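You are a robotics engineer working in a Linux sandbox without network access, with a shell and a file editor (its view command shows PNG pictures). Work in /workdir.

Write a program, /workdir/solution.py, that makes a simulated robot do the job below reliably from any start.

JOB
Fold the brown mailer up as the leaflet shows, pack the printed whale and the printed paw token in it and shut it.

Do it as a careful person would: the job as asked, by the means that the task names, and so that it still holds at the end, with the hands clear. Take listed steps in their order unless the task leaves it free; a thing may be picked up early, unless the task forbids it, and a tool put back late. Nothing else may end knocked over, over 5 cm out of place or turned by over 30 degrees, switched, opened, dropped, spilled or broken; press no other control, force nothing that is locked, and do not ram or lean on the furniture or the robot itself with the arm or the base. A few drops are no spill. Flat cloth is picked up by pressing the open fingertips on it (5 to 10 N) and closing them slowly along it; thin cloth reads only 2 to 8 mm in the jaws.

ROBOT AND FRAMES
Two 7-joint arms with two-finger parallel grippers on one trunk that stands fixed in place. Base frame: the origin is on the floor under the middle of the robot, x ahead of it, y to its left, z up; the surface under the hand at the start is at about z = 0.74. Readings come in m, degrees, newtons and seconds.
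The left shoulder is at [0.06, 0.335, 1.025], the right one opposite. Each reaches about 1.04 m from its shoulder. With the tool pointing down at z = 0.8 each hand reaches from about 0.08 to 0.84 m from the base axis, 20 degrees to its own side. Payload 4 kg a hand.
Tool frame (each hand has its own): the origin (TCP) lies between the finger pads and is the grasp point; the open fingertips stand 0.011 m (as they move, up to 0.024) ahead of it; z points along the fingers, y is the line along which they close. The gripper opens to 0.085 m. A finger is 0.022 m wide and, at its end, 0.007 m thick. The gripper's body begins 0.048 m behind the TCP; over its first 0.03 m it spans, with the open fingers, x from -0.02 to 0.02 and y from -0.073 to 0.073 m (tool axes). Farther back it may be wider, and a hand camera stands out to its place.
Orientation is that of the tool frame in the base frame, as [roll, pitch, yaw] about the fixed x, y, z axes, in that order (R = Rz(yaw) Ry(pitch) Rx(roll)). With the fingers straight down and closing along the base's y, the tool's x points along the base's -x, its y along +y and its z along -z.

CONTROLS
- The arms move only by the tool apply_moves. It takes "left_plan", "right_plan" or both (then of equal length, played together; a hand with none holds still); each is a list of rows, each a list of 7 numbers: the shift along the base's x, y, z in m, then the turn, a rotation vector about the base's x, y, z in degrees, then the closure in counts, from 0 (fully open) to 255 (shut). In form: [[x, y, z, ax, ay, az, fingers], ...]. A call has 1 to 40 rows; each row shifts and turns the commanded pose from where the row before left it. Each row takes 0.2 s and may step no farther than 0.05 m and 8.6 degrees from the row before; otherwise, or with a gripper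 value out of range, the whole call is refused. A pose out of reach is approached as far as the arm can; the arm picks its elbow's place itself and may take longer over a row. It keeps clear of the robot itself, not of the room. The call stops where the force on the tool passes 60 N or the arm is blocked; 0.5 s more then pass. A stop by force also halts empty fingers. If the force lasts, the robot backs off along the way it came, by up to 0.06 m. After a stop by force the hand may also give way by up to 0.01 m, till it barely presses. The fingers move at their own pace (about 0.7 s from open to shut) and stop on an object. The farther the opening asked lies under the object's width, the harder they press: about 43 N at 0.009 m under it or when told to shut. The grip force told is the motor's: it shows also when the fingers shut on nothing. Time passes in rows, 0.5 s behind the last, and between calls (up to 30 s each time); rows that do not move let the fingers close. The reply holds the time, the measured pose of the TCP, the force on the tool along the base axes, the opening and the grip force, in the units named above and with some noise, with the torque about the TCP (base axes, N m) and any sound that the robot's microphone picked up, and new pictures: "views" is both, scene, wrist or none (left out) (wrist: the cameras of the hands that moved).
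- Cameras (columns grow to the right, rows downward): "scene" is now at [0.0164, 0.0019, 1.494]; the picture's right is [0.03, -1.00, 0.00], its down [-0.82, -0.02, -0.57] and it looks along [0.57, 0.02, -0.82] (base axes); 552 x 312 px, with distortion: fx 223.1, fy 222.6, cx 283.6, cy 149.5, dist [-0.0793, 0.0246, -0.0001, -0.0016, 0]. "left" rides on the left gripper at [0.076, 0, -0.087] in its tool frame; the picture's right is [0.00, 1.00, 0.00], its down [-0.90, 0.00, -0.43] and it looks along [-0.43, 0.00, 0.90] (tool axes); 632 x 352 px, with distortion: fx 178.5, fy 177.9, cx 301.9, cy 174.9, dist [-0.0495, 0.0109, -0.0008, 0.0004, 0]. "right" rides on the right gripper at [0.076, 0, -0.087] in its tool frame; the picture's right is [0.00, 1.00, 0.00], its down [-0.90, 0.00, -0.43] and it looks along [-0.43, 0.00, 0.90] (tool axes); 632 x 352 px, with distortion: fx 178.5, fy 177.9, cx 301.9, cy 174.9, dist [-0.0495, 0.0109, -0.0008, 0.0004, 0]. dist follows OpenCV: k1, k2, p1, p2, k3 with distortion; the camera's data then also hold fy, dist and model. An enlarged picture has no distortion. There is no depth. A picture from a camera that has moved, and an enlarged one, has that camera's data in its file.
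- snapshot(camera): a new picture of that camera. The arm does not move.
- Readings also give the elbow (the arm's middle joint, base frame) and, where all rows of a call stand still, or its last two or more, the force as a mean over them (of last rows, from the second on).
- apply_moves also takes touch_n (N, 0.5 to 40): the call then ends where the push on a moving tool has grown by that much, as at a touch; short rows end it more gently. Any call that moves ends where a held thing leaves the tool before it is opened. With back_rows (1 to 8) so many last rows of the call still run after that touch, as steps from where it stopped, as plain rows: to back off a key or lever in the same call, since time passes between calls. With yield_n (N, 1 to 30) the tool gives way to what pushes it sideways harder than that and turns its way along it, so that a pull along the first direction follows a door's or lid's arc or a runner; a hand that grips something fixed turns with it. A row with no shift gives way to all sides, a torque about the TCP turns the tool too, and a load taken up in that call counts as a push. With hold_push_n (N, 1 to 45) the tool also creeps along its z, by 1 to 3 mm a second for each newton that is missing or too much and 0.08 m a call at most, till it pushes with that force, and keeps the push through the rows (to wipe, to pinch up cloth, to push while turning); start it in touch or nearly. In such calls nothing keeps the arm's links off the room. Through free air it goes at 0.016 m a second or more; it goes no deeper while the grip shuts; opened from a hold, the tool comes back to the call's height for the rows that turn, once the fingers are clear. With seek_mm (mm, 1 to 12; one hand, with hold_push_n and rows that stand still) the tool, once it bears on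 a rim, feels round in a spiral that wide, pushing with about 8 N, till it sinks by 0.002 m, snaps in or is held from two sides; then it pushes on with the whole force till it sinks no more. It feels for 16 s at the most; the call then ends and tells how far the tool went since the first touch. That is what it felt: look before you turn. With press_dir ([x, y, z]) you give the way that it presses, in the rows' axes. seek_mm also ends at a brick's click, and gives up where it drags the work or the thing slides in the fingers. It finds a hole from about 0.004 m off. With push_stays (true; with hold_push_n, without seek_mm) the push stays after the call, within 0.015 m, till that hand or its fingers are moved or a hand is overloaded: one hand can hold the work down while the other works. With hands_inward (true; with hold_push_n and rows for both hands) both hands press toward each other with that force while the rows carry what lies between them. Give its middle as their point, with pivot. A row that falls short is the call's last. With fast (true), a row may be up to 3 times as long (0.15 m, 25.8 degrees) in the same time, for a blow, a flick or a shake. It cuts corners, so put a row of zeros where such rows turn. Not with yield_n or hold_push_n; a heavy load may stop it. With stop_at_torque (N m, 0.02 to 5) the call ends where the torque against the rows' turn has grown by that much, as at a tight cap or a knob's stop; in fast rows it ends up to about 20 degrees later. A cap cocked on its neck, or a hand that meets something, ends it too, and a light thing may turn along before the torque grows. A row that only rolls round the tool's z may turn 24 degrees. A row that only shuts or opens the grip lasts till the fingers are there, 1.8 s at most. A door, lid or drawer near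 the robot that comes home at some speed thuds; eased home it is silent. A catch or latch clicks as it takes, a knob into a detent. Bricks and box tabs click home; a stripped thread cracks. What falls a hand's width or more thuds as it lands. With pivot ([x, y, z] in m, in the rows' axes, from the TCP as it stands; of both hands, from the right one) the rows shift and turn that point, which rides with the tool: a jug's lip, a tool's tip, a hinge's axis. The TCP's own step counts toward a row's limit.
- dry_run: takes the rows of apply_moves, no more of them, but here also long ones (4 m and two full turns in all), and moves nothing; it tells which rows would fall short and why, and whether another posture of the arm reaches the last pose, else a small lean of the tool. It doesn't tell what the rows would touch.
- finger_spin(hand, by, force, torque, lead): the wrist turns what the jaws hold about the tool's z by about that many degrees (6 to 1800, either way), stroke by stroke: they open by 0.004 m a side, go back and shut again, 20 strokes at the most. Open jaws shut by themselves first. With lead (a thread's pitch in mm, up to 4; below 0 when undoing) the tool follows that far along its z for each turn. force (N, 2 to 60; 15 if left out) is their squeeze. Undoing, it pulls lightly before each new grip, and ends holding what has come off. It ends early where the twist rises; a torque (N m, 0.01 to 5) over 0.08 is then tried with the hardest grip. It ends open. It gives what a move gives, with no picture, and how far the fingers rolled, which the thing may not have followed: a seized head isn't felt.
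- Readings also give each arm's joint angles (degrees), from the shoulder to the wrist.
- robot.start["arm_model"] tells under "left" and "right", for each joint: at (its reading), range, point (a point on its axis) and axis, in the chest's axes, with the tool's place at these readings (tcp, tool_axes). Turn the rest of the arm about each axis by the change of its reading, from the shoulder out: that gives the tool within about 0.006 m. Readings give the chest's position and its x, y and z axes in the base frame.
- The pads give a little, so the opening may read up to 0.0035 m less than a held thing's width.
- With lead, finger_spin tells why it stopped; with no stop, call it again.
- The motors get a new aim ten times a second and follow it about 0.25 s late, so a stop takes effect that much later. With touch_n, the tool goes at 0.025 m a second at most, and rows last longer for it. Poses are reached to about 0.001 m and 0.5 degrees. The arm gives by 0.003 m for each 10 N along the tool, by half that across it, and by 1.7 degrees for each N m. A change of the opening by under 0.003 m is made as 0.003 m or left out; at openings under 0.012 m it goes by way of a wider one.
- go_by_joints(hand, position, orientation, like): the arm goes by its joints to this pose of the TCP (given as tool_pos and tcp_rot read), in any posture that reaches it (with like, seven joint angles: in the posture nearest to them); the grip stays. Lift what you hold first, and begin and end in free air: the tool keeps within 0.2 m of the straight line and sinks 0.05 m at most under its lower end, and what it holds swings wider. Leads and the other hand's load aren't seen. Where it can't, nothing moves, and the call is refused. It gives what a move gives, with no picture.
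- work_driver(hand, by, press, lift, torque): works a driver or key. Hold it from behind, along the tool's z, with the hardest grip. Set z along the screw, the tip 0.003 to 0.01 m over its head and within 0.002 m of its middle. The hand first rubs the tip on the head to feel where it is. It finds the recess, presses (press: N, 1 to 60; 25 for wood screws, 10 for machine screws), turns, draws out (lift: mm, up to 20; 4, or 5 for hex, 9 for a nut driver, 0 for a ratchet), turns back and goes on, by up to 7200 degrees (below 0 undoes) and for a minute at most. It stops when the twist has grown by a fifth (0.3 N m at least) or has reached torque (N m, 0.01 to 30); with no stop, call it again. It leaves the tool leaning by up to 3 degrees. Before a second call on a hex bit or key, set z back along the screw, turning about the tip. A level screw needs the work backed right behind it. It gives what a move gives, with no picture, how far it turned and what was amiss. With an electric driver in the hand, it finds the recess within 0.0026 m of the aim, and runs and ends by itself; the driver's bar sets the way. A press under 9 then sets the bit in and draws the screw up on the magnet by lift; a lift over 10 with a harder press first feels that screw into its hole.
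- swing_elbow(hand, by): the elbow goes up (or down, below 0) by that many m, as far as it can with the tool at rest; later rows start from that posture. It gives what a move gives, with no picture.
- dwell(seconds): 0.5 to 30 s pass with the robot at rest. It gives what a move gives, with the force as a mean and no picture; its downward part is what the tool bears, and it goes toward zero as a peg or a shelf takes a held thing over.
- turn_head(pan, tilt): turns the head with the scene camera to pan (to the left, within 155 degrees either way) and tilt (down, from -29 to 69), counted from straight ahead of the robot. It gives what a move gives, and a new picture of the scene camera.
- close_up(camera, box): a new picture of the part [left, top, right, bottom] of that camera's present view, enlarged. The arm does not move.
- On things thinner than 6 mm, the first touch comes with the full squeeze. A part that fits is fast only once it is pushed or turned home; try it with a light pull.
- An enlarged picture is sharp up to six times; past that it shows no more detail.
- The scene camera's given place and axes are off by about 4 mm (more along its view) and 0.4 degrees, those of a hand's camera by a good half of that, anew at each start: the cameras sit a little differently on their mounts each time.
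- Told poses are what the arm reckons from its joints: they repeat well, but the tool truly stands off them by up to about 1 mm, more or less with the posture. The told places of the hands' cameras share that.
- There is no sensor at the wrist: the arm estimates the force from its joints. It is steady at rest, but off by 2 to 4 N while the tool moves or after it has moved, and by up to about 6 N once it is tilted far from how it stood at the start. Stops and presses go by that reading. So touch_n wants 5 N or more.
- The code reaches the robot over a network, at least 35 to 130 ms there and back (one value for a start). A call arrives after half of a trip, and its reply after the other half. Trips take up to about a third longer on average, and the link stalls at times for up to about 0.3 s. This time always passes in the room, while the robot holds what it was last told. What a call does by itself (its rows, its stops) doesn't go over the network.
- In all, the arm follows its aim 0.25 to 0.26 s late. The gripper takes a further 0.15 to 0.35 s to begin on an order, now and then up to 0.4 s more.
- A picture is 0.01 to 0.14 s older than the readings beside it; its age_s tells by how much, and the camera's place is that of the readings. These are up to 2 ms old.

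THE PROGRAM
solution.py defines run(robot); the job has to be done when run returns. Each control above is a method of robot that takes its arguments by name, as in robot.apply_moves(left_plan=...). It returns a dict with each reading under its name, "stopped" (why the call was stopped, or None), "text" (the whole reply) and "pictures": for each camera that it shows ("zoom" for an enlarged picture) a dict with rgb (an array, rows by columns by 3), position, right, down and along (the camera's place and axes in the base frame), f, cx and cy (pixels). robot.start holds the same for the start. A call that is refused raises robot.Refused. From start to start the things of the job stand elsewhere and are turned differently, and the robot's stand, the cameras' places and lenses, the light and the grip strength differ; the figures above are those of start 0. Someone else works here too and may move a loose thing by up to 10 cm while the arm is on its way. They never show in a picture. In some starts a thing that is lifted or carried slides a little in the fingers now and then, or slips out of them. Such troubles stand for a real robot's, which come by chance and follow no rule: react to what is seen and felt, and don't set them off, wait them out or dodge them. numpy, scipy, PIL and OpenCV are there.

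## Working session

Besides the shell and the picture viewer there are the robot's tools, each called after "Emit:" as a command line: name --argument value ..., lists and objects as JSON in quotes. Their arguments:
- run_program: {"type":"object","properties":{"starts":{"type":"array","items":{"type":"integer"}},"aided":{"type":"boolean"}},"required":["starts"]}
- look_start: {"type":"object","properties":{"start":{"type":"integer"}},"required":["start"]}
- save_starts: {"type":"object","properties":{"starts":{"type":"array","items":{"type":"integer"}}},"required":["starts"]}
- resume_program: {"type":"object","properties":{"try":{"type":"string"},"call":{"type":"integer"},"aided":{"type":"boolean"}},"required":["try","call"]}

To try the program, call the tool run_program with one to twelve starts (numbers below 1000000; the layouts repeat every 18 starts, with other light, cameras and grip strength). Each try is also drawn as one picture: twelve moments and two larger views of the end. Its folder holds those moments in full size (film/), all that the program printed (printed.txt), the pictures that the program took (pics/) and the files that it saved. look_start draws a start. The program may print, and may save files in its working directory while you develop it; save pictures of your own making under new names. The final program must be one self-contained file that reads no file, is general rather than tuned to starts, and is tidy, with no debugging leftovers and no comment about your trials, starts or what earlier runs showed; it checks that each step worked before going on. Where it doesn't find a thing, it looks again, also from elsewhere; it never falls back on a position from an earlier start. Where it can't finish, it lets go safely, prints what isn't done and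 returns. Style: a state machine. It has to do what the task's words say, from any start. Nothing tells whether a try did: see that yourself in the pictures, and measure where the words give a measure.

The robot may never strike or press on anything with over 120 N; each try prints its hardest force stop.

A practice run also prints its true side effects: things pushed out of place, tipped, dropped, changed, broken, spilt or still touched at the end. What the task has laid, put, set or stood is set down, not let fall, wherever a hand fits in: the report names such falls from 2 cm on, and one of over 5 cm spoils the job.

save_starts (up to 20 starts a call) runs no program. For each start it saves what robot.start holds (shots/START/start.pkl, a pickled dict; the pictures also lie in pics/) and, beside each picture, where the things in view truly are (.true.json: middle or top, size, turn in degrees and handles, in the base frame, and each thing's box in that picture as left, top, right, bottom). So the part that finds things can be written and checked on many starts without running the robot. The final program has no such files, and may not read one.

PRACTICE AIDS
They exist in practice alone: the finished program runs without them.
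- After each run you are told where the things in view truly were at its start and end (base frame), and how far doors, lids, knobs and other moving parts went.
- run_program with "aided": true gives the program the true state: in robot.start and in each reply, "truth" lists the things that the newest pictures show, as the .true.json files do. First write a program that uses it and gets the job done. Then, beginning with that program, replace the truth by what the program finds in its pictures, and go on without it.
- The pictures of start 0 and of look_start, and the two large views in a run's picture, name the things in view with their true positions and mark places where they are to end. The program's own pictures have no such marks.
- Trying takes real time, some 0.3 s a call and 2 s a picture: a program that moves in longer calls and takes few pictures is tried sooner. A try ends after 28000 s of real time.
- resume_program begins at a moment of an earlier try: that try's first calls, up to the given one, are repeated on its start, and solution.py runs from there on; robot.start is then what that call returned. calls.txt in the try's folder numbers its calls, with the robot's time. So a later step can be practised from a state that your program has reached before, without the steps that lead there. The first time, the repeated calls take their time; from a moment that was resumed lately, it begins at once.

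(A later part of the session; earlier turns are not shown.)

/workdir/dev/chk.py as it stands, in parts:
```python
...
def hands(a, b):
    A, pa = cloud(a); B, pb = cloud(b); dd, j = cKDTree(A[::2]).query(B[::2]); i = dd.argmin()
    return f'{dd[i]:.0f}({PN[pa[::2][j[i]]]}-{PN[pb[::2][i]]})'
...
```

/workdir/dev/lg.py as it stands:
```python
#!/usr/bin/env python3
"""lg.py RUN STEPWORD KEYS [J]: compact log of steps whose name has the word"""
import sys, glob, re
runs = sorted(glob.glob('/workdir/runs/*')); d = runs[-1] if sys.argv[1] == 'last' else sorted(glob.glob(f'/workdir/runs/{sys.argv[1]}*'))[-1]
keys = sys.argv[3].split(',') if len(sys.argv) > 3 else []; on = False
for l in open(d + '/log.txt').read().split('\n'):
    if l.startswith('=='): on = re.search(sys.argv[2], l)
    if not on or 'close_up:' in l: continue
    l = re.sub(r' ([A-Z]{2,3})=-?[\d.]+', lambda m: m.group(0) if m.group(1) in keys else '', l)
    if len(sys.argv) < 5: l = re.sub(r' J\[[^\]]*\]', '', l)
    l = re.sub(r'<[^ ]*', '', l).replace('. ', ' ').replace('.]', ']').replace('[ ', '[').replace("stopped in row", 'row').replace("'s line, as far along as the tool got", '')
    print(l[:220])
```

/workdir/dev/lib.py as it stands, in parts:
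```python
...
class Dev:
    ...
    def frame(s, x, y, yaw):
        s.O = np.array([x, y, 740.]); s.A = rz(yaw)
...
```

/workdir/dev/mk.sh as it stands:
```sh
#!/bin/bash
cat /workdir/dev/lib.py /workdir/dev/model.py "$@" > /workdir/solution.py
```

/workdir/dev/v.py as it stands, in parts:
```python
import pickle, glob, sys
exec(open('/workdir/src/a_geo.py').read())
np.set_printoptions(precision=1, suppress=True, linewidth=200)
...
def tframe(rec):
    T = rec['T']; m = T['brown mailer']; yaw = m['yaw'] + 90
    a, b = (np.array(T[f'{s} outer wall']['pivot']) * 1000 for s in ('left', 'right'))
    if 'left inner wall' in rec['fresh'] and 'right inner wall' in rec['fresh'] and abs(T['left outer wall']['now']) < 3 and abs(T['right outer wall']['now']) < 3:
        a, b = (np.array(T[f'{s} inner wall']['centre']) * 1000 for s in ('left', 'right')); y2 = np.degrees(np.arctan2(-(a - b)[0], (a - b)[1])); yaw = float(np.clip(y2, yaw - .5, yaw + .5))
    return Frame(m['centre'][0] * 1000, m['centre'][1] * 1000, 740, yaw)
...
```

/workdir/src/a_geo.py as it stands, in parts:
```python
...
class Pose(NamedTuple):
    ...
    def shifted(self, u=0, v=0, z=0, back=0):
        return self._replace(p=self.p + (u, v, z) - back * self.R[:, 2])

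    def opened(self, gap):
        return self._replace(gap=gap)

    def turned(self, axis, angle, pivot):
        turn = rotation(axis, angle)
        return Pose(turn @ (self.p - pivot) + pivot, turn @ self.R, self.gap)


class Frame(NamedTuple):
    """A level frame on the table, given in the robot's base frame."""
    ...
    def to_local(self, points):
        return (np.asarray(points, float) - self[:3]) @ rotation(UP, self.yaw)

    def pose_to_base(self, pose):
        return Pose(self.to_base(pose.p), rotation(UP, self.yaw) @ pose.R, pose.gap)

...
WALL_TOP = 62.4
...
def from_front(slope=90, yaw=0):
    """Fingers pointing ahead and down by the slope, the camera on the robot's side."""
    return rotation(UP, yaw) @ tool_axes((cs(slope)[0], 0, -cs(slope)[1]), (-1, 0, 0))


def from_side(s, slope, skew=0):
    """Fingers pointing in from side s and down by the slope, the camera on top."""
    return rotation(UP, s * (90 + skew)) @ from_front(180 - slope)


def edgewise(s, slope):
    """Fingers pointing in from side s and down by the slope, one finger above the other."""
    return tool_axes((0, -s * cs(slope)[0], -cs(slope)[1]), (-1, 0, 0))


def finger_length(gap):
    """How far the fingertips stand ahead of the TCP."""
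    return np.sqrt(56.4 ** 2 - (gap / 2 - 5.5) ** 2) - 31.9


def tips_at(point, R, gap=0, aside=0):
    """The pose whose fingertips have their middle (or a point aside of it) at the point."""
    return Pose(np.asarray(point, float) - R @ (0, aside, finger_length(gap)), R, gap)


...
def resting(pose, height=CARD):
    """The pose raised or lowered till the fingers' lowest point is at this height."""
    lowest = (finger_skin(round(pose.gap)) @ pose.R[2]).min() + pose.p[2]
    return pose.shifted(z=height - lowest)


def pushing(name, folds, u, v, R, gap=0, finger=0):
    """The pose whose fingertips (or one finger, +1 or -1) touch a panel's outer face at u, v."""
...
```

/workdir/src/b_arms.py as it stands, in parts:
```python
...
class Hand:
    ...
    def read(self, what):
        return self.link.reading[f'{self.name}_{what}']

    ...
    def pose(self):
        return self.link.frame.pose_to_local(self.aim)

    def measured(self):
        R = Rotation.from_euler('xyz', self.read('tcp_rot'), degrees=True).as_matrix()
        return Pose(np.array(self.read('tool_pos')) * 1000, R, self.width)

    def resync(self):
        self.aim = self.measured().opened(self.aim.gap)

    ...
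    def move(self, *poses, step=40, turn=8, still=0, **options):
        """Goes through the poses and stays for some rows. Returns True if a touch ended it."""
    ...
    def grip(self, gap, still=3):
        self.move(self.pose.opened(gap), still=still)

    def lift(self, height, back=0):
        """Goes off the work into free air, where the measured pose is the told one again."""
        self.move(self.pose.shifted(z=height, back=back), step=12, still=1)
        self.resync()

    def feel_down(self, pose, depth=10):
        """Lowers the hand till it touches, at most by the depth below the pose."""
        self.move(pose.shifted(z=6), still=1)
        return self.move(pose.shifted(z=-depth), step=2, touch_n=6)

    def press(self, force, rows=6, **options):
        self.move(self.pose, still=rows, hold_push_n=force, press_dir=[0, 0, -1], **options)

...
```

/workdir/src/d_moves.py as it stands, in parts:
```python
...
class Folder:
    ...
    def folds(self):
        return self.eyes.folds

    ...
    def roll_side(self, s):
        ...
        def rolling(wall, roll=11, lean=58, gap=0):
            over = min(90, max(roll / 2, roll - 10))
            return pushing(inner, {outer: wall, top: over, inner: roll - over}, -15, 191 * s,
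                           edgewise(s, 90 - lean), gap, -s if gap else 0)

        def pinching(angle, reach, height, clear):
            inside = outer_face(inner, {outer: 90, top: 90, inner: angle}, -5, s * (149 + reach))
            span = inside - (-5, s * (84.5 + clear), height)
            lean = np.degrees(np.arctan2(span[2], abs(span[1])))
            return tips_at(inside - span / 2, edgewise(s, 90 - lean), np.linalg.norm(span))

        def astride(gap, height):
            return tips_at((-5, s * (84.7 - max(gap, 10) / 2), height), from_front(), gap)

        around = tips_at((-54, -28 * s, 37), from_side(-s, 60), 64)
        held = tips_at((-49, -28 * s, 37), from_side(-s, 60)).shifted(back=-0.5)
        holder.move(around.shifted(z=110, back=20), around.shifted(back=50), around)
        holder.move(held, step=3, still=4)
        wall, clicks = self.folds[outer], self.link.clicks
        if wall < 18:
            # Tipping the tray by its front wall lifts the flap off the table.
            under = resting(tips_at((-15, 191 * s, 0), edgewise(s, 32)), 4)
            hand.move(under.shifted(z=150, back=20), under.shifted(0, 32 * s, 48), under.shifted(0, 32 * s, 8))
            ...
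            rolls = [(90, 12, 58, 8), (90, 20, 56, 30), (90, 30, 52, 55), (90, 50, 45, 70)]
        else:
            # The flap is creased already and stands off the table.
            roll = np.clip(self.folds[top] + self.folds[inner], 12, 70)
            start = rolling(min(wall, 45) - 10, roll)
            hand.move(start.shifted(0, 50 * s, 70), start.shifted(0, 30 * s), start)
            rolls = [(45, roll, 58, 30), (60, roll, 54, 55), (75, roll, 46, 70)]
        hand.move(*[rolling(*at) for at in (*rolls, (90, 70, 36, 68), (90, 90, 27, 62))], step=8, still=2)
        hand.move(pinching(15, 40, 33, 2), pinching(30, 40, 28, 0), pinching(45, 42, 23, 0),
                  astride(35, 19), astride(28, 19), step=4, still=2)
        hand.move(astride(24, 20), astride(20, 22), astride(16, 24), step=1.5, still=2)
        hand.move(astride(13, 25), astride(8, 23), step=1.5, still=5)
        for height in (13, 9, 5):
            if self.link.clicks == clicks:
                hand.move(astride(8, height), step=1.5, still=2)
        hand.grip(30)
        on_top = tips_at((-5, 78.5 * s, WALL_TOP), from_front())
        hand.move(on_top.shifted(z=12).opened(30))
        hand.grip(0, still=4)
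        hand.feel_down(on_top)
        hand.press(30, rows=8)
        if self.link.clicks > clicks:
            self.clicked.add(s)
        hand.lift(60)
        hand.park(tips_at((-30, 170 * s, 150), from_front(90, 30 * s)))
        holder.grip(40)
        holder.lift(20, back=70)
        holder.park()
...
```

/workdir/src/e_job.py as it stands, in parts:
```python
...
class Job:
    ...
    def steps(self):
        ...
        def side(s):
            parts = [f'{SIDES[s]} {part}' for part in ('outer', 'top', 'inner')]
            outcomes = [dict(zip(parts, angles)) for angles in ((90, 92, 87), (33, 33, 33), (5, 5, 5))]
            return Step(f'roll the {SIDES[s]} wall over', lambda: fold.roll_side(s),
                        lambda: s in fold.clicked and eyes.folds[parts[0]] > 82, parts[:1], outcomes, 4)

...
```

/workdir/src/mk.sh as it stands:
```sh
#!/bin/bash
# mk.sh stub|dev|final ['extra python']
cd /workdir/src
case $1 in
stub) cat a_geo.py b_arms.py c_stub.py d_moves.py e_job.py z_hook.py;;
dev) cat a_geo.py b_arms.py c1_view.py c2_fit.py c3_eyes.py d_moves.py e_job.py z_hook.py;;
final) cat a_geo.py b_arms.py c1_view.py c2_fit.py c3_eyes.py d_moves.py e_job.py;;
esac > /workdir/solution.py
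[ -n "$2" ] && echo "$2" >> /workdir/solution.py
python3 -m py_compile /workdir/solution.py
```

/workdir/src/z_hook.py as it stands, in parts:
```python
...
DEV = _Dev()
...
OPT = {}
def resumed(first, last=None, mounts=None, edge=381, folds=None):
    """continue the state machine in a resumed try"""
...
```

```bash
cd /workdir; python3 - <<'E'
p='src/d_moves.py'; s=open(p).read()
i=s.index("        around = tips_at((-54, -28 * s"); j=s.index("        hand.move(pinching(15")
s=s[:i]+'''        if self.folds[top] < 20:
            under = resting(tips_at((-15, 191 * s, 0), edgewise(s, 32)), 4)
            way = [under.shifted(z=150, back=20), under.shifted(0, 32 * s, 48), under.shifted(0, 32 * s, 8)]
            rise = [rolling(a) for a in (10, 20, 30, 45, 60, 75, 90)]
            roll = [rolling(90, *at) for at in ((12, 58, 8), (20, 56, 30), (30, 52, 55), (50, 45, 70), (70, 36, 68))]
        else:
            # A flap that is creased already would curl up, so the lower finger lifts the outer wall itself.
            under = resting(raising(30), 10)
            way = [under.shifted(z=90, back=90), under.shifted(back=80), under.shifted(back=50)]
            rise = [raising(a) for a in (35, 45, 60, 75, 90)]
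            roll = [raising(90, 45, 74), raising(90, 34, 68)]

        # The holder takes the front wall and tips the tray, which lifts the flap off the table.
        around = tips_at((-54, -28 * s, 37), from_side(-s, 60), 64)
        held = tips_at((-49, -28 * s, 37), from_side(-s, 60)).shifted(back=-0.5)
        hand.move(*way)
        holder.move(around.shifted(z=110, back=20), around.shifted(back=50), around)
        holder.move(held, step=3, still=4)
        holder.move(held.turned((s, 0, 0), 10, np.array([0, -84 * s, 0])), turn=2, still=1)
        hand.move(under, step=12)
        holder.move(held.shifted(z=-1), turn=2, still=1)

        clicks = self.link.clicks
        hand.move(*rise, still=1)
        hand.move(*roll, rolling(90, 90, 27, 62), step=8, still=2)
'''+s[j:]
s=s.replace('''        def pinching(angle, reach''','''        def raising(wall, lean=58, gap=80):
            return pushing(outer, {outer: wall}, -15, 124 * s, edgewise(s, 90 - lean), gap, s)

        def pinching(angle, reach''')
open(p,'w').write(s)
p='src/e_job.py'; s=open(p).read()
s=s.replace("(33, 33, 33), (5, 5, 5)","(33, 40, 45), (5, 5, 5)")
open(p,'w').write(s)
E
cat > tmp/t.py <<'E'
exec(open('/workdir/src/a_geo.py').read())
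np.set_printoptions(precision=1, suppress=True)
s=1
for a,lean,gap in ((30,58,80),(35,58,80),(45,58,80),(60,58,80),(90,58,80),(90,45,74),(90,34,68)):
    p=pushing('left outer', {'left outer': a}, -15, 124 * s, edgewise(s, 90 - lean), gap, s)
    print(a,p.p,[p.p+p.R@(0,f*(gap/2+3.5),finger_length(gap)) for f in (1,-1)], resting(p,10).p)
E
python3 tmp/t.py
src/mk.sh dev "OPT.update(truth=0, tries=2); resumed(9, 10, mounts=$(cat tmp/m0.txt), folds={'front':84,'back':79,'left front ear':89})"
```

```text
30 [-15.  109.1  60.7] [array([-15. , 121.3,  17.1]), array([-15. ,  75.2,  90.9])] [-15.  109.1  56.6]
35 [-15.  107.2  64.6] [array([-15. , 119.5,  20.9]), array([-15. ,  73.3,  94.7])] [-15.  107.2  56.6]
45 [-15.  103.2  70.6] [array([-15. , 115.5,  27. ]), array([-15. ,  69.4, 100.8])] [-15.  103.2  56.6]
60 [-15.   95.2  78.3] [array([-15. , 107.5,  34.7]), array([-15. ,  61.4, 108.5])] [-15.   95.2  56.6]
90 [-15.   74.1  86.1] [array([-15. ,  86.4,  42.5]), array([-15. ,  40.3, 116.3])] [-15.   74.1  56.6]
90 [-15.   68.9  81.7] [array([-15. ,  87. ,  42.5]), array([-15. ,  29.7,  99.8])] [-15.   68.9  51.6]
90 [-15.   65.7  77.4] [array([-15. ,  87.4,  42.5]), array([-15. ,  25.2,  84.4])] [-15.   65.7  46.8]
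```

Emit:
resume_program --try "043_start0" --call 200 --aided true

```text
start 0: the program ran to its end; ended at 561 s after 66 calls; force stops 0; side effects: none; picture: runs/047_start0/film.png
truly, at the start (base frame, m): brown mailer middle [0.54, -0.032, 0.741], turned -79.0 degrees; printed whale middle [0.546, 0.302, 0.748], turned 154.0 degrees; brown mailer inside top [0.544, -0.031, 0.743], turned -79.0 degrees; printed paw token middle [0.565, -0.351, 0.748], turned -108.0 degrees; brown mailer left inner wall middle [0.506, 0.142, 0.741], turned to -0.0 degrees (shut 90.0, open 0.0); brown mailer right front ear middle [0.484, -0.146, 0.741], turned to -0.0 degrees (shut 90.0, open 0.0); brown mailer right inner wall middle [0.575, -0.206, 0.741], turned to -0.0 degrees (shut 90.0, open 0.0); brown mailer right wall top middle [0.569, -0.175, 0.741], turned to -0.0 degrees (shut 90.0, open 0.0); brown mailer left wall top middle [0.512, 0.111, 0.741], turned to -0.0 degrees (shut 90.0, open 0.0); brown mailer left front ear middle [0.445, 0.052, 0.741], turned to -0.0 degrees (shut 90.0, open 0.0); brown mailer right outer wall middle [0.562, -0.143, 0.741], turned to -0.0 degrees (shut 90.0, open 0.0); brown mailer left outer wall middle [0.518, 0.079, 0.741], turned to -0.0 degrees (shut 90.0, open 0.0); brown mailer left back ear middle [0.596, 0.082, 0.741], turned to 0.0 degrees (shut 90.0, open 0.0); brown mailer right back ear middle [0.635, -0.116, 0.741], turned to 0.0 degrees (shut 90.0, open 0.0); brown mailer front wall middle [0.464, -0.047, 0.741], turned to 0.0 degrees (shut 90.0, open 0.0); shipping box middle [0.688, -0.338, 0.77], turned 87.0 degrees
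truly, at the end (base frame, m): brown mailer middle [0.471, -0.024, 0.741], turned -91.0 degrees; printed whale middle [0.546, 0.302, 0.748], turned 154.0 degrees; brown mailer inside top [0.475, -0.024, 0.743], turned -91.0 degrees; printed paw token middle [0.565, -0.351, 0.748], turned -108.0 degrees; brown mailer right inner wall middle [0.469, -0.202, 0.744], turned to 0.5 degrees (shut 90.0, open 0.0); brown mailer left wall top middle [0.472, 0.096, 0.791], turned to 43.4 degrees (shut 90.0, open 0.0); brown mailer right lid wing middle [0.538, -0.118, 0.846], turned to 0.0 degrees (shut 90.0, open 0.0); brown mailer left lid wing middle [0.54, 0.069, 0.846], turned to 0.0 degrees (shut 90.0, open 0.0); brown mailer right wall top middle [0.469, -0.17, 0.742], turned to 1.0 degrees (shut 90.0, open 0.0); brown mailer left inner wall middle [0.472, 0.069, 0.803], turned to 68.4 degrees (shut 90.0, open 0.0); brown mailer left outer wall middle [0.472, 0.078, 0.765], turned to 50.9 degrees (shut 90.0, open 0.0); brown mailer right outer wall middle [0.469, -0.137, 0.742], turned to 0.7 degrees (shut 90.0, open 0.0); shipping box middle [0.688, -0.338, 0.77], turned 87.0 degrees; brown mailer left back ear middle [0.505, 0.056, 0.773], turned to 88.3 degrees (shut 90.0, open 0.0); brown mailer right back ear middle [0.503, -0.104, 0.773], turned to 91.5 degrees (shut 90.0, open 0.0); brown mailer left front ear middle [0.441, 0.056, 0.771], turned to 89.6 degrees (shut 90.0, open 0.0)
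truly, parts that move: brown mailer left inner wall turns from 90 (shut) to 0 (open) degrees: -0 at the start, -0 to 116.4 on the way, 68.4 at the end; brown mailer right front ear turns from 90 (shut) to 0 (open) degrees: -0 at the start, -0 to 92.9 on the way, 92.9 at the end; brown mailer right inner wall turns from 90 (shut) to 0 (open) degrees: -0 at the start, -0 to 0.5 on the way, 0.5 at the end; brown mailer right wall top turns from 90 (shut) to 0 (open) degrees: -0 at the start, -0 to 1 on the way, 1 at the end; brown mailer left wall top turns from 90 (shut) to 0 (open) degrees: -0 at the start, -0 to 69.1 on the way, 43.4 at the end; brown mailer left front ear turns from 90 (shut) to 0 (open) degrees: -0 at the start, -0 to 91 on the way, 89.6 at the end; brown mailer right outer wall turns from 90 (shut) to 0 (open) degrees: -0 at the start, -0 to 8.9 on the way, 0.7 at the end; brown mailer left outer wall turns from 90 (shut) to 0 (open) degrees: -0 at the start, -0 to 90.4 on the way, 50.9 at the end
#7 t445 : LBE=88 LO=33 LT=33 LI=34 RFE=93 RBE=92 M(469,-22,741,0,t0) | err [-0.4 -1.2 -0.2] fit0.81
#37 t502 roll the left wall ove: FR=84 BA=80 LFE=90 LBE=92 LO=41 LT=43 LI=66 RFE=93 RBE=92 M(469,-23,741,0,t0) | err [-0.1 -0.1 -0.5] LI+21 LT+46 fit0.67
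#66 t561 roll the left wall ove: FR=84 BA=79 LFE=90 LBE=88 LO=51 LT=43 LI=68 RFE=93 RBE=92 M(471,-24,741,-1,t0) | err [-0.7 -0.8 0.3] LI-22 token!930 fit0.69
Not done: roll the left wall over
real 232s
```

```bash
cd /workdir; python3 dev/lg.py last 'roll the' LO,LT,LI,FR,BA | grep -v park | head -21
```

```text
== roll the left wall over
#8 t450 roll_side:1048 L[-16 151 83] F[0 4 3] w79.9 > FR=84 BA=79 LO=33 LT=33 LI=34 M(469,-22,741,0,t0)
#9 t453 roll_side:1049 R[-54 -37 52] F[1 0 0] w64.1 > FR=84 BA=79 LO=33 LT=33 LI=34 M(469,-22,741,0,t0)
#10 t455 roll_side:1050 R[-48 -40 58] F[1 1 0] w2.9 > FR=89 BA=78 LO=32 LT=33 LI=34 M(470,-23,742,0,t1)
#11 t457 roll_side:1051 R[-49 -50 64] F[2 1 0] w2.9 > FR=90 BA=78 LO=9 LT=41 LI=47 M(469,-24,756,0,t9)
#12 t459 roll_side:1052 L[-15 108 56] F[0 4 4] w79.9 > FR=90 BA=78 LO=11 LT=57 LI=69 M(469,-24,756,0,t9)
#13 t460 roll_side:1053 R[-49 -40 57] F[0 -2 -0] w2.9 > FR=90 BA=78 LO=27 LT=43 LI=47 M(470,-23,742,0,t0)
#14 t462 roll_side:1056 L[-16 74 86] F[1 6 2] w80.3 > FR=90 BA=78 LO=90 LT=43 LI=47 M(469,-23,742,0,t0)
#15 t464 roll_side:1057 L[-16 73 66] F[2 4 1] w62.6 > FR=90 BA=78 LO=77 LT=51 LI=55 M(469,-23,742,0,t0)
#16 t468 roll_side:1058 L[-5 71 43] F[0 4 3] w27.7 > FR=90 BA=78 LO=90 LT=65 LI=92 M(469,-23,742,-1,t0)
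#17 t470 roll_side:1060 L[-5 77 47] F[1 5 -2] w16.9 > FR=91 BA=78 LO=90 LT=69 LI=102 M(470,-22,744,0,t2)
#18 t473 roll_side:1061 L[-5 80 47] F[1 6 -1] w9.7 > FR=91 BA=79 LO=90 LT=69 LI=111 M(470,-23,744,-1,t2)
#19 t475 roll_side:1064 L[-4 79 44] F[-0 7 12] w9.7 > FR=90 BA=79 LO=90 LT=68 LI=112 M(470,-24,742,-1,t0)
#20 t477 roll_side:1064 L[-5 79 44] F[-2 8 18] w9.7 > FR=90 BA=79 LO=90 LT=67 LI=112 M(470,-24,742,-1,t0)
#21 t478 roll_side:1064 L[-5 79 44] F[-3 10 26] w9.7 > FR=90 BA=79 LO=90 LT=68 LI=112 M(470,-24,742,-1,t0)
#22 t481 grip:331 L[-5 80 44] F[0 2 -1] w30.2 > FR=90 BA=80 LO=89 LT=65 LI=99 M(469,-22,742,0,t0)
#23 t482 roll_side:1067 L[-5 78 100] F[0 2 -1] w30.2 > FR=90 BA=79 LO=52 LT=43 LI=66 M(469,-23,742,0,t0)
#24 t484 grip:331 L[-5 78 100] F[0 1 -0] w0.0 > FR=90 BA=79 LO=39 LT=44 LI=68 M(469,-23,742,0,t0)
#25 t485 feel_down:340 L[-5 77 93] F[0 1 2] w0.0 > FR=90 BA=79 LO=37 LT=46 LI=74 M(469,-23,742,0,t0)
#26 t486 feel_down:341 L[-5 77 93] F[0 0 2] w0.0 || row 1 (left hand): the held thing left the tool; the commanded pose is now the measured one > FR=90 BA=79 LO=36 LT=46 LI=74 M(469,-23,742,0,t0)
#27 t487 feel_down:341 L[-5 78 89] F[-0 2 2] w0.0 || row 5 (left hand): touch > FR=90 BA=79 LO=34 LT=48 LI=77 M(469,-23,742,0,t0)
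```

```bash
cd /workdir; cat >> src/z_hook.py <<'E'

def experiment(fn, **kw):
    """resume, then run fn(job, show) alone"""
    resumed(99, **kw); first = OPT['setup']
    def setup(job):
        first(job)
        def show(tag, hand, *names):
            q = DEV.folds(); m = DEV.T['brown mailer']
            print(re.sub(r' +', ' ', f"{tag} {job.link.frame.to_local(hand.measured().p)} F{np.round(hand.read('force'))} w{hand.width:.1f} g{hand.read('grip_force'):.0f} " + ' '.join(f'{q[n]:.1f}' for n in names) + f" S{sum(q[n] for n in names):.1f} z{m['centre'][2]*1000:.0f} c{job.link.clicks}"))
        fn(job, show)
    OPT['setup'] = setup
E
cat > tmp/x.py <<'E'
def ex(job, show):
    hand = job.hands[1]; s = 1; N = ('left outer', 'left top', 'left inner')
    job.link.frame = Frame(469, -23, 740, 0)
    def astride(gap, height, dv=0): return tips_at((-5, s * (84.7 - max(gap, 10) / 2 + dv), height), from_front(), gap)
    hand.aim = job.link.frame.pose_to_base(astride(16, 24)); hand.resync()
    show('start', hand, *N)
    for g, h in ((13, 25), (8, 23), (8, 19)):
        hand.move(astride(g, h), step=1.5, still=4); show(f'{g},{h}', hand, *N)
    for f in (20, 30, 38, 45, 45):
        hand.press(f, rows=4); show(f'p{f}', hand, *N)
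E
src/mk.sh dev "$(cat tmp/x.py)
experiment(ex, mounts=$(cat tmp/m0.txt), folds={'front':90,'back':79,'left front ear':89})"; grep -n "" runs/047_start0/calls.txt | sed -n 214,220p
```

```text
214:214 462.2 s apply_moves
215:215 464.4 s apply_moves
216:216 467.6 s apply_moves
217:217 469.8 s apply_moves
218:218 472.6 s apply_moves
219:219 475.0 s apply_moves
220:220 476.6 s apply_moves
```

Emit:
resume_program --try "047_start0" --call 217 --aided true

```text
start 0: the program ran to its end; ended at 486 s after 15 calls; force stops 0; side effects: order box is still touched; order box front is still touched; order box left side is still touched; order box left inner is still touched; picture: runs/048_start0/film.png
truly, at the start (base frame, m): brown mailer middle [0.54, -0.032, 0.741], turned -79.0 degrees; printed whale middle [0.546, 0.302, 0.748], turned 154.0 degrees; brown mailer inside top [0.544, -0.031, 0.743], turned -79.0 degrees; printed paw token middle [0.565, -0.351, 0.748], turned -108.0 degrees; brown mailer left inner wall middle [0.506, 0.142, 0.741], turned to -0.0 degrees (shut 90.0, open 0.0); brown mailer right front ear middle [0.484, -0.146, 0.741], turned to -0.0 degrees (shut 90.0, open 0.0); brown mailer right inner wall middle [0.575, -0.206, 0.741], turned to -0.0 degrees (shut 90.0, open 0.0); brown mailer right wall top middle [0.569, -0.175, 0.741], turned to -0.0 degrees (shut 90.0, open 0.0); brown mailer left wall top middle [0.512, 0.111, 0.741], turned to -0.0 degrees (shut 90.0, open 0.0); brown mailer left front ear middle [0.445, 0.052, 0.741], turned to -0.0 degrees (shut 90.0, open 0.0); brown mailer right outer wall middle [0.562, -0.143, 0.741], turned to -0.0 degrees (shut 90.0, open 0.0); brown mailer left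 outer wall middle [0.518, 0.079, 0.741], turned to -0.0 degrees (shut 90.0, open 0.0); brown mailer left back ear middle [0.596, 0.082, 0.741], turned to 0.0 degrees (shut 90.0, open 0.0); brown mailer right back ear middle [0.635, -0.116, 0.741], turned to 0.0 degrees (shut 90.0, open 0.0); brown mailer front wall middle [0.464, -0.047, 0.741], turned to 0.0 degrees (shut 90.0, open 0.0); shipping box middle [0.688, -0.338, 0.77], turned 87.0 degrees
truly, at the end (base frame, m): brown mailer middle [0.47, -0.024, 0.742], turned -91.0 degrees; printed whale middle [0.546, 0.302, 0.748], turned 154.0 degrees; brown mailer inside top [0.474, -0.024, 0.743], turned -91.0 degrees; printed paw token middle [0.565, -0.351, 0.748], turned -108.0 degrees; brown mailer left outer wall middle [0.471, 0.059, 0.771], turned to 90.0 degrees (shut 90.0, open 0.0); brown mailer left inner wall middle [0.471, 0.053, 0.774], turned to 110.9 degrees (shut 90.0, open 0.0); brown mailer left front ear middle [0.443, 0.056, 0.77], turned to 89.5 degrees (shut 90.0, open 0.0); brown mailer left wall top middle [0.471, 0.056, 0.802], turned to 69.1 degrees (shut 90.0, open 0.0); brown mailer left back ear middle [0.504, 0.056, 0.773], turned to 89.5 degrees (shut 90.0, open 0.0); brown mailer front wall middle [0.421, -0.024, 0.771], turned to 89.8 degrees (shut 90.0, open 0.0); brown mailer right front ear middle [0.441, -0.103, 0.77], turned to 92.9 degrees (shut 90.0, open 0.0); brown mailer right back ear middle [0.502, -0.104, 0.773], turned to 91.5 degrees (shut 90.0, open 0.0); brown mailer back wall middle [0.524, -0.025, 0.771], turned to 80.0 degrees (shut 90.0, open 0.0); brown mailer right outer wall middle [0.468, -0.137, 0.742], turned to 0.8 degrees (shut 90.0, open 0.0);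 brown mailer left lid wing middle [0.538, 0.068, 0.846], turned to 0.0 degrees (shut 90.0, open 0.0); brown mailer right wall top middle [0.468, -0.17, 0.742], turned to 0.4 degrees (shut 90.0, open 0.0)
truly, parts that move: brown mailer left inner wall turns from 90 (shut) to 0 (open) degrees: -0 at the start, -0 to 112.7 on the way, 110.9 at the end; brown mailer right front ear turns from 90 (shut) to 0 (open) degrees: -0 at the start, -0 to 92.9 on the way, 92.9 at the end; brown mailer right inner wall turns from 90 (shut) to 0 (open) degrees: -0 at the start, -0 to 0.4 on the way, 0.4 at the end; brown mailer right wall top turns from 90 (shut) to 0 (open) degrees: -0 at the start, -0 to 0.4 on the way, 0.4 at the end; brown mailer left wall top turns from 90 (shut) to 0 (open) degrees: -0 at the start, -0 to 69.3 on the way, 69.1 at the end; brown mailer left front ear turns from 90 (shut) to 0 (open) degrees: -0 at the start, -0 to 90.6 on the way, 89.5 at the end; brown mailer right outer wall turns from 90 (shut) to 0 (open) degrees: -0 at the start, -0 to 8.8 on the way, 0.8 at the end; brown mailer left outer wall turns from 90 (shut) to 0 (open) degrees: -0 at the start, -0 to 90.2 on the way, 90 at the end
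#7 t470 : FR=91 BA=78 LFE=91 LBE=92 LO=90 LT=69 LI=102 RFE=93 RBE=92 M(470,-22,744,0,t2) | err [-0.1 -2.3 -0.6] fit0.18
start [-5.3 77.2 47.3] F[ 1. 5. -2.] w16.9 g2 90.2 68.6 101.7 S260.5 z744 c0
13,25 [-5. 78.1 48.9] F[ 0. 6. -2.] w13.7 g3 90.2 68.9 105.5 S264.6 z745 c0
8,23 [-5. 79.9 47.7] F[ 0. 6. -1.] w9.7 g7 90.0 69.3 110.7 S270.0 z744 c0
8,19 [-4.8 79.1 45.7] F[0. 6. 1.] w9.7 g7 90.0 69.1 110.8 S269.9 z743 c0
p20 [-3.4 79. 36.3] F[ 0. 7. 12.] w9.7 g8 90.1 67.2 112.7 S270.0 z742 c0
p30 [-3.3 79. 27.6] F[-4. 11. 29.] w9.7 g7 90.0 69.1 110.9 S270.0 z742 c0
p38 [-3.2 79. 27.5] F[-6. 13. 38.] w9.7 g7 90.0 69.1 110.9 S270.0 z742 c0
p45 [-3.2 78.7 27.4] F[-8. 14. 46.] w10.1 g10 90.0 69.1 110.9 S270.0 z742 c0
p45 [-3.1 78.7 27.4] F[-8. 14. 44.] w10.1 g9 90.0 69.1 110.9 S270.0 z742 c0
The mailer is folded, packed and shut.
real 46s
```

```bash
cd /workdir; cat > tmp/x.py <<'E'
def ex(job, show):
    hand = job.hands[1]; s = 1; N = ('left outer', 'left top', 'left inner')
    job.link.frame = Frame(469, -23, 740, 0)
    def astride(gap, height, dv=0): return tips_at((-5, s * (84.7 - max(gap, 10) / 2 + dv), height), from_front(), gap)
    hand.resync()
    for g, h in ((12, 24), (12, 18), (12, 12), (12, 6), (16, 6), (16, 25), (3, 25)):
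        hand.move(astride(g, h), step=1.5, still=4); show(f'{g},{h}', hand, *N)
    for f in (30, 45, 45):
        hand.press(f, rows=4); show(f'p{f}', hand, *N)
    p = hand.pose; tip = p.p + p.R @ (0, 0, 24)
    for a in (-3, -6, 0, 3, 6, 0):
        hand.move(p.turned((s, 0, 0), a, tip), turn=1.5, still=2); show(f'r{a}', hand, *N)
E
src/mk.sh dev "$(cat tmp/x.py)
experiment(ex, mounts=$(cat tmp/m0.txt), folds={'front':90,'back':79,'left front ear':89})"
```

```text
(no output)
```

Emit:
resume_program --try "047_start0" --call 217 --aided true

```text
start 0: the program ran to its end; ended at 505 s after 24 calls; force stops 0; side effects: order box is still touched; order box front is still touched; order box left side is still touched; order box left inner is still touched; picture: runs/049_start0/film.png
truly, at the start (base frame, m): brown mailer middle [0.54, -0.032, 0.741], turned -79.0 degrees; printed whale middle [0.546, 0.302, 0.748], turned 154.0 degrees; brown mailer inside top [0.544, -0.031, 0.743], turned -79.0 degrees; printed paw token middle [0.565, -0.351, 0.748], turned -108.0 degrees; brown mailer left inner wall middle [0.506, 0.142, 0.741], turned to -0.0 degrees (shut 90.0, open 0.0); brown mailer right front ear middle [0.484, -0.146, 0.741], turned to -0.0 degrees (shut 90.0, open 0.0); brown mailer right inner wall middle [0.575, -0.206, 0.741], turned to -0.0 degrees (shut 90.0, open 0.0); brown mailer right wall top middle [0.569, -0.175, 0.741], turned to -0.0 degrees (shut 90.0, open 0.0); brown mailer left wall top middle [0.512, 0.111, 0.741], turned to -0.0 degrees (shut 90.0, open 0.0); brown mailer left front ear middle [0.445, 0.052, 0.741], turned to -0.0 degrees (shut 90.0, open 0.0); brown mailer right outer wall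 middle [0.562, -0.143, 0.741], turned to -0.0 degrees (shut 90.0, open 0.0); brown mailer left outer wall middle [0.518, 0.079, 0.741], turned to -0.0 degrees (shut 90.0, open 0.0); brown mailer left back ear middle [0.596, 0.082, 0.741], turned to 0.0 degrees (shut 90.0, open 0.0); brown mailer right back ear middle [0.635, -0.116, 0.741], turned to 0.0 degrees (shut 90.0, open 0.0); brown mailer front wall middle [0.464, -0.047, 0.741], turned to 0.0 degrees (shut 90.0, open 0.0); shipping box middle [0.688, -0.338, 0.77], turned 87.0 degrees
truly, at the end (base frame, m): brown mailer middle [0.47, -0.025, 0.742], turned -91.0 degrees; printed whale middle [0.546, 0.302, 0.748], turned 154.0 degrees; brown mailer inside top [0.474, -0.025, 0.744], turned -91.0 degrees; printed paw token middle [0.565, -0.351, 0.748], turned -108.0 degrees; brown mailer left outer wall middle [0.472, 0.058, 0.771], turned to 90.0 degrees (shut 90.0, open 0.0); brown mailer left inner wall middle [0.471, 0.052, 0.773], turned to 97.5 degrees (shut 90.0, open 0.0); brown mailer left front ear middle [0.444, 0.056, 0.77], turned to 89.5 degrees (shut 90.0, open 0.0); brown mailer left back ear middle [0.501, 0.055, 0.771], turned to 89.5 degrees (shut 90.0, open 0.0); brown mailer left wall top middle [0.472, 0.055, 0.801], turned to 82.9 degrees (shut 90.0, open 0.0); brown mailer front wall middle [0.421, -0.024, 0.771], turned to 89.6 degrees (shut 90.0, open 0.0); brown mailer right front ear middle [0.441, -0.103, 0.771], turned to 92.9 degrees (shut 90.0, open 0.0); brown mailer right back ear middle [0.498, -0.105, 0.772], turned to 91.5 degrees (shut 90.0, open 0.0); brown mailer back wall middle [0.521, -0.026, 0.772], turned to 86.9 degrees (shut 90.0, open 0.0); brown mailer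 left lid wing middle [0.526, 0.068, 0.848], turned to 0.0 degrees (shut 90.0, open 0.0); brown mailer right outer wall middle [0.469, -0.138, 0.744], turned to 0.7 degrees (shut 90.0, open 0.0); brown mailer lid middle [0.525, -0.025, 0.849], turned to 0.2 degrees (shut 90.0, open 0.0)
truly, parts that move: brown mailer left inner wall turns from 90 (shut) to 0 (open) degrees: -0 at the start, -0 to 112.8 on the way, 97.5 at the end; brown mailer right front ear turns from 90 (shut) to 0 (open) degrees: -0 at the start, -0 to 92.9 on the way, 92.9 at the end; brown mailer right inner wall turns from 90 (shut) to 0 (open) degrees: -0 at the start, -0 to -0 on the way, -0 at the end; brown mailer right wall top turns from 90 (shut) to 0 (open) degrees: -0 at the start, -0 to 0.4 on the way, 0.4 at the end; brown mailer left wall top turns from 90 (shut) to 0 (open) degrees: -0 at the start, -0 to 82.9 on the way, 82.9 at the end; brown mailer left front ear turns from 90 (shut) to 0 (open) degrees: -0 at the start, -0 to 90.6 on the way, 89.5 at the end; brown mailer right outer wall turns from 90 (shut) to 0 (open) degrees: -0 at the start, -0 to 0.8 on the way, 0.7 at the end; brown mailer left outer wall turns from 90 (shut) to 0 (open) degrees: -0 at the start, -0 to 90.4 on the way, 90 at the end
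#7 t470 : FR=91 BA=78 LFE=91 LO=90 LT=69 LI=102 RFE=93 RBE=92 M(470,-22,744,0,t2) | err [-0.1 -2.2 -0.7] fit0.13
12,24 [-4.9 78.8 48.2] F[ 1. 2. -1.] w12.2 g2 89.7 69.1 107.0 S265.8 z744 c0
12,18 [-5.2 78.7 43. ] F[2. 2. 2.] w11.9 g2 89.7 68.9 107.7 S266.3 z742 c0
12,12 [-5. 78.9 37.2] F[2. 1. 2.] w11.9 g1 89.8 68.2 109.0 S267.0 z742 c0
12,6 [-5.3 79.1 30.4] F[1. 1. 0.] w11.9 g2 89.9 67.6 110.0 S267.5 z742 c0
16,6 [-5.2 76.6 30.3] F[1. 2. 1.] w15.8 g1 89.5 67.5 105.8 S262.8 z742 c0
16,25 [-5.7 77. 49.1] F[-1. 4. -0.] w16.6 g2 89.4 66.1 104.6 S260.1 z745 c0
3,25 [-5.5 79.7 49.4] F[-1. 4. 2.] w9.4 g29 90.1 67.2 112.8 S270.1 z745 c0
p30 [-4.6 78.7 44.5] F[-5. 7. 29.] w9.4 g29 90.2 67.5 112.5 S270.2 z742 c0
p45 [-3.7 78.3 39.9] F[-6. 11. 40.] w9.7 g30 90.3 71.0 109.1 S270.4 z742 c0
p45 [-2.2 78.2 31.6] F[-4. 9. 36.] w9.7 g25 90.2 73.7 106.5 S270.4 z742 c0
r-3 [-2.1 78.9 29.9] F[-1. 7. 31.] w10.1 g24 89.7 76.0 104.3 S270.0 z743 c0
r-6 [-2.1 79.3 29.1] F[ 0. 4. 31.] w11.2 g30 89.6 77.5 102.8 S269.9 z743 c0
r0 [-1.9 78.4 28.8] F[ 1. 10. 31.] w9.7 g23 89.8 80.0 100.4 S270.2 z742 c1
r3 [-1.8 77.2 28.4] F[-1. 10. 32.] w10.1 g24 90.4 81.1 99.3 S270.8 z742 c1
r6 [-1.8 77. 28. ] F[-1. 12. 32.] w11.2 g30 90.4 82.6 97.8 S270.8 z741 c1
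r0 [-1.9 78. 27.7] F[ 1. 8. 29.] w9.7 g23 90.0 82.9 97.5 S270.4 z742 c1
The mailer is folded, packed and shut.
real 95s
```

```bash
cd /workdir; python3 - <<'E'
p='src/d_moves.py'; s=open(p).read()
i=s.index("        for height in (13, 9, 5):"); j=s.index("        hand.feel_down(on_top)")
s=s[:i]+'''        hand.move(astride(8, 13), step=1.5, still=2)

        # Pinched hard, pushed down and rocked, the inner wall creeps down till its tabs click in.
        hand.grip(3)
        hand.press(35)
        pinch = hand.pose
        for tilt in (-6, 6) * 5:
            if self.link.clicks == clicks:
                hand.move(pinch.turned((s, 0, 0), tilt, pinch.shifted(back=-24).p), turn=2, still=1)
        hand.move(pinch, pinch.shifted(z=9), step=3, turn=2)
        hand.grip(30)
        hand.lift(55)
        on_top = tips_at((-5, 78.5 * s, WALL_TOP), from_front())
        hand.move(on_top.shifted(z=12).opened(30))
        hand.grip(0, still=4)
'''+s[j:]
open(p,'w').write(s)
E
src/mk.sh dev "OPT.update(truth=0, tries=2); resumed(9, 11, mounts=$(cat tmp/m0.txt), folds={'front':84,'back':79,'left front ear':89})"
```

```text
(no output)
```

Emit:
resume_program --try "043_start0" --call 200 --aided true

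```text
start 0: the program ran to its end; ended at 581 s after 75 calls; force stops 0; side effects: none; picture: runs/050_start0/film.png
truly, at the start (base frame, m): brown mailer middle [0.54, -0.032, 0.741], turned -79.0 degrees; printed whale middle [0.546, 0.302, 0.748], turned 154.0 degrees; brown mailer inside top [0.544, -0.031, 0.743], turned -79.0 degrees; printed paw token middle [0.565, -0.351, 0.748], turned -108.0 degrees; brown mailer left inner wall middle [0.506, 0.142, 0.741], turned to -0.0 degrees (shut 90.0, open 0.0); brown mailer right front ear middle [0.484, -0.146, 0.741], turned to -0.0 degrees (shut 90.0, open 0.0); brown mailer right inner wall middle [0.575, -0.206, 0.741], turned to -0.0 degrees (shut 90.0, open 0.0); brown mailer right wall top middle [0.569, -0.175, 0.741], turned to -0.0 degrees (shut 90.0, open 0.0); brown mailer left wall top middle [0.512, 0.111, 0.741], turned to -0.0 degrees (shut 90.0, open 0.0); brown mailer left front ear middle [0.445, 0.052, 0.741], turned to -0.0 degrees (shut 90.0, open 0.0); brown mailer right outer wall middle [0.562, -0.143, 0.741], turned to -0.0 degrees (shut 90.0, open 0.0); brown mailer left outer wall middle [0.518, 0.079, 0.741], turned to -0.0 degrees (shut 90.0, open 0.0); brown mailer left back ear middle [0.596, 0.082, 0.741], turned to 0.0 degrees (shut 90.0, open 0.0); brown mailer right back ear middle [0.635, -0.116, 0.741], turned to 0.0 degrees (shut 90.0, open 0.0); brown mailer front wall middle [0.464, -0.047, 0.741], turned to 0.0 degrees (shut 90.0, open 0.0); shipping box middle [0.688, -0.338, 0.77], turned 87.0 degrees
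truly, at the end (base frame, m): brown mailer middle [0.468, -0.023, 0.741], turned -90.0 degrees; printed whale middle [0.546, 0.302, 0.748], turned 154.0 degrees; brown mailer inside top [0.472, -0.023, 0.743], turned -90.0 degrees; printed paw token middle [0.565, -0.351, 0.748], turned -108.0 degrees; brown mailer left lid wing middle [0.519, 0.07, 0.848], turned to 0.0 degrees (shut 90.0, open 0.0); brown mailer right lid wing middle [0.518, -0.117, 0.848], turned to 0.0 degrees (shut 90.0, open 0.0); brown mailer left wall top middle [0.469, 0.057, 0.8], turned to 93.3 degrees (shut 90.0, open 0.0); brown mailer right wall top middle [0.468, -0.104, 0.8], turned to 94.1 degrees (shut 90.0, open 0.0); brown mailer left outer wall middle [0.469, 0.06, 0.771], turned to 89.5 degrees (shut 90.0, open 0.0); shipping box middle [0.688, -0.338, 0.77], turned 87.0 degrees; brown mailer right outer wall middle [0.468, -0.107, 0.771], turned to 89.5 degrees (shut 90.0, open 0.0); brown mailer left back ear middle [0.497, 0.057, 0.77], turned to 89.4 degrees (shut 90.0, open 0.0); brown mailer left front ear middle [0.441, 0.057, 0.769], turned to 89.4 degrees (shut 90.0, open 0.0); brown mailer left inner wall middle [0.469, 0.053, 0.771], turned to 86.0 degrees (shut 90.0, open 0.0); brown mailer right back ear middle [0.496, -0.104, 0.77], turned to 89.4 degrees (shut 90.0, open 0.0); brown mailer right front ear middle [0.44, -0.103, 0.769], turned to 89.4 degrees (shut 90.0, open 0.0)
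truly, parts that move: brown mailer left inner wall turns from 90 (shut) to 0 (open) degrees: -0 at the start, -0 to 112.3 on the way, 86 at the end; brown mailer right front ear turns from 90 (shut) to 0 (open) degrees: -0 at the start, -0 to 92.9 on the way, 89.4 at the end; brown mailer right inner wall turns from 90 (shut) to 0 (open) degrees: -0 at the start, -0 to 109.5 on the way, 85.2 at the end; brown mailer right wall top turns from 90 (shut) to 0 (open) degrees: -0 at the start, -0 to 98.8 on the way, 94.1 at the end; brown mailer left wall top turns from 90 (shut) to 0 (open) degrees: -0 at the start, -0 to 94.1 on the way, 93.3 at the end; brown mailer left front ear turns from 90 (shut) to 0 (open) degrees: -0 at the start, -0 to 90.4 on the way, 89.4 at the end; brown mailer right outer wall turns from 90 (shut) to 0 (open) degrees: -0 at the start, -0 to 90.5 on the way, 89.5 at the end; brown mailer left outer wall turns from 90 (shut) to 0 (open) degrees: -0 at the start, -0 to 90.5 on the way, 89.5 at the end
#7 t445 : LBE=88 LO=33 LT=33 LI=34 RFE=93 RBE=92 M(469,-22,741,0,t0) | err [-0.4 -1.2 -0.2] fit0.81
#44 t518 roll the left wall ove: FR=90 BA=88 LFE=89 LBE=89 LO=90 LT=93 LI=86 RFE=93 RBE=92 M(469,-23,741,0,t0) | err [-0.3 -1.4 -0.6] LI+4 LI-9 token!930 fit0.47
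#75 t581 roll the right wall ov: FR=90 BA=89 LFE=89 LBE=89 LO=90 LT=93 LI=86 RFE=89 RBE=89 RO=90 RT=94 RI=85 M(468,-23,741,0,t0) | err [-0.1 -1.4 -0.3] LI+6 RI-46 RT-50 token!930 fit0.60
The mailer is folded, packed and shut.
real 321s
```

```bash
cd /workdir; python3 dev/lg.py last 'roll the left' LO,LT,LI | grep -v park | sed -n '12,32p'|cut -c1-110;  python3 dev/lg.py last 'roll the right' RO,RT,RI | grep -v park | sed -n '12,24p' | cut -c1-110
```

```text
#18 t473 roll_side:1061 L[-5 80 48] F[0 2 -0] w9.7 > LO=90 LT=69 LI=111 M(469,-24,743,0,t1)
#19 t476 roll_side:1062 L[-5 79 47] F[-2 4 16] w9.7 > LO=90 LT=68 LI=112 M(469,-24,741,-1,t0)
#20 t477 grip:331 L[-5 79 47] F[-2 5 17] w9.7 > LO=90 LT=68 LI=112 M(469,-24,741,-1,t0)
#21 t479 press:344 L[-4 79 46] F[-6 8 34] w9.7 > LO=90 LT=70 LI=110 M(469,-24,742,-1,t0)
#22 t480 roll_side:1070 L[-4 80 45] F[-7 6 33] w11.2 > LO=90 LT=71 LI=109 M(470,-24,743,-1,t1)
#23 t483 roll_side:1070 L[-4 78 43] F[-6 11 29] w12.2 > LO=90 LT=74 LI=106 M(470,-24,741,-1,t0)
#24 t485 roll_side:1070 L[-4 80 42] F[-4 5 24] w11.5 > LO=90 LT=76 LI=105 M(470,-24,743,-1,t1)
#25 t488 roll_side:1070 L[-3 78 40] F[-5 11 23] w11.9 > LO=90 LT=79 LI=102 M(470,-24,741,-1,t0)
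#26 t490 roll_side:1070 L[-3 80 39] F[-3 2 21] w11.2 > LO=90 LT=79 LI=101 M(470,-24,743,-1,t1)
#27 t492 roll_side:1070 L[-3 78 38] F[-4 9 21] w11.9 || heard: click > LO=90 LT=82 LI=99 M(470,-24,741,-1,t0)
#28 t494 roll_side:1071 L[-4 80 38] F[2 3 3] w9.4 > LO=90 LT=82 LI=99 M(469,-23,742,0,t0)
#29 t496 grip:331 L[-5 80 37] F[1 3 1] w30.2 > LO=90 LT=80 LI=99 M(469,-23,742,0,t0)
#30 t498 lift:335 L[-6 79 92] F[0 1 -0] w30.2 > LO=90 LT=80 LI=99 M(469,-23,742,0,t0)
#31 t499 roll_side:1075 L[-5 79 99] F[0 3 1] w30.2 > LO=90 LT=80 LI=99 M(469,-24,742,0,t0)
#32 t501 grip:331 L[-5 79 99] F[-0 2 1] w0.0 > LO=90 LT=80 LI=99 M(469,-23,742,0,t0)
#33 t502 feel_down:340 L[-4 78 92] F[1 2 2] w0.0 > LO=90 LT=80 LI=99 M(469,-24,742,0,t0)
#34 t503 feel_down:341 L[-4 79 88] F[-1 2 2] w0.0 || row 5 (left hand): touch > LO=90 LT=80 LI=99 M(469,-24,74
#35 t506 press:344 L[-5 77 86] F[-6 7 30] w0.0 > LO=90 LT=94 LI=86 M(469,-24,742,-1,t0)
#36 t507 lift:335 L[-5 79 130] F[1 1 1] w0.0 > LO=90 LT=93 LI=86 M(469,-23,742,0,t0)
#38 t514 grip:331 R[-49 -40 57] F[0 -0 -0] w40.0 > LO=90 LT=93 LI=86 M(469,-23,741,0,t0)
#39 t516 lift:335 R[-49 -75 138] F[1 1 -0] w40.0 > LT=93 M(469,-23,741,0,t0)
#55 t548 roll_side:1061 R[-5 -79 46] F[0 2 -2] w9.4 > RO=90 RT=71 RI=110 M(469,-24,743,0,t1)
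#56 t551 roll_side:1062 R[-4 -79 43] F[-2 -0 10] w9.7 || heard: click > RO=90 RT=81 RI=100 M(469,-23,742,0,t0)
#57 t552 grip:331 R[-4 -79 43] F[-1 1 9] w9.4 > RO=90 RT=81 RI=100 M(469,-23,741,0,t0)
#58 t554 press:344 R[-4 -79 40] F[-5 -3 32] w9.4 > RO=90 RT=86 RI=95 M(469,-23,742,0,t0)
#59 t556 roll_side:1071 R[-4 -79 40] F[-1 0 14] w9.4 > RO=90 RT=87 RI=93 M(469,-23,742,0,t0)
#60 t558 grip:331 R[-4 -79 40] F[-0 2 0] w30.2 > RO=90 RT=86 RI=93 M(469,-23,742,0,t0)
#61 t560 lift:335 R[-5 -80 87] F[-0 2 0] w30.2 > RO=90 RT=86 RI=93 M(468,-23,742,0,t0)
#62 t561 roll_side:1075 R[-5 -79 99] F[1 1 1] w30.2 > RO=90 RT=86 RI=93 M(468,-23,742,0,t0)
#63 t563 grip:331 R[-5 -79 99] F[1 2 2] w0.0 > RO=90 RT=86 RI=93 M(469,-23,742,0,t0)
#64 t564 feel_down:340 R[-5 -79 93] F[0 1 3] w0.0 > RO=90 RT=86 RI=93 M(468,-23,742,0,t0)
#65 t566 feel_down:341 R[-5 -78 86] F[0 -1 4] w0.0 || row 6 (right hand): touch > RO=90 RT=86 RI=93 M(468,-23,
#66 t568 press:344 R[-5 -77 85] F[-4 -4 30] w0.0 > RO=90 RT=94 RI=85 M(468,-23,742,0,t0)
#67 t570 lift:335 R[-5 -79 131] F[-1 0 2] w0.0 > RO=90 RT=94 RI=85 M(468,-23,742,0,t0)
```

```bash
cd /workdir; python3 - <<'E'
p='src/d_moves.py'; s=open(p).read()
i=s.index("        hand.press(35)\n"); j=s.index("        hand.grip(30)\n        hand.lift(55)")
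s=s[:i]+'''        for _ in range(4):
            hand.press(35)
            pinch = hand.pose._replace(R=from_front())
            if self.link.clicks > clicks:
                break
            hand.move(*[pinch.turned((s, 0, 0), tilt, pinch.shifted(z=-24).p) for tilt in (-6, 6, -6, 6, 0)],
                      turn=2, still=1)
        hand.move(pinch.shifted(z=9), step=3)
'''+s[j:]
open(p,'w').write(s)
E
src/mk.sh dev "OPT.update(truth=1, tries=2, print=0)"
```

```text
(no output)
```

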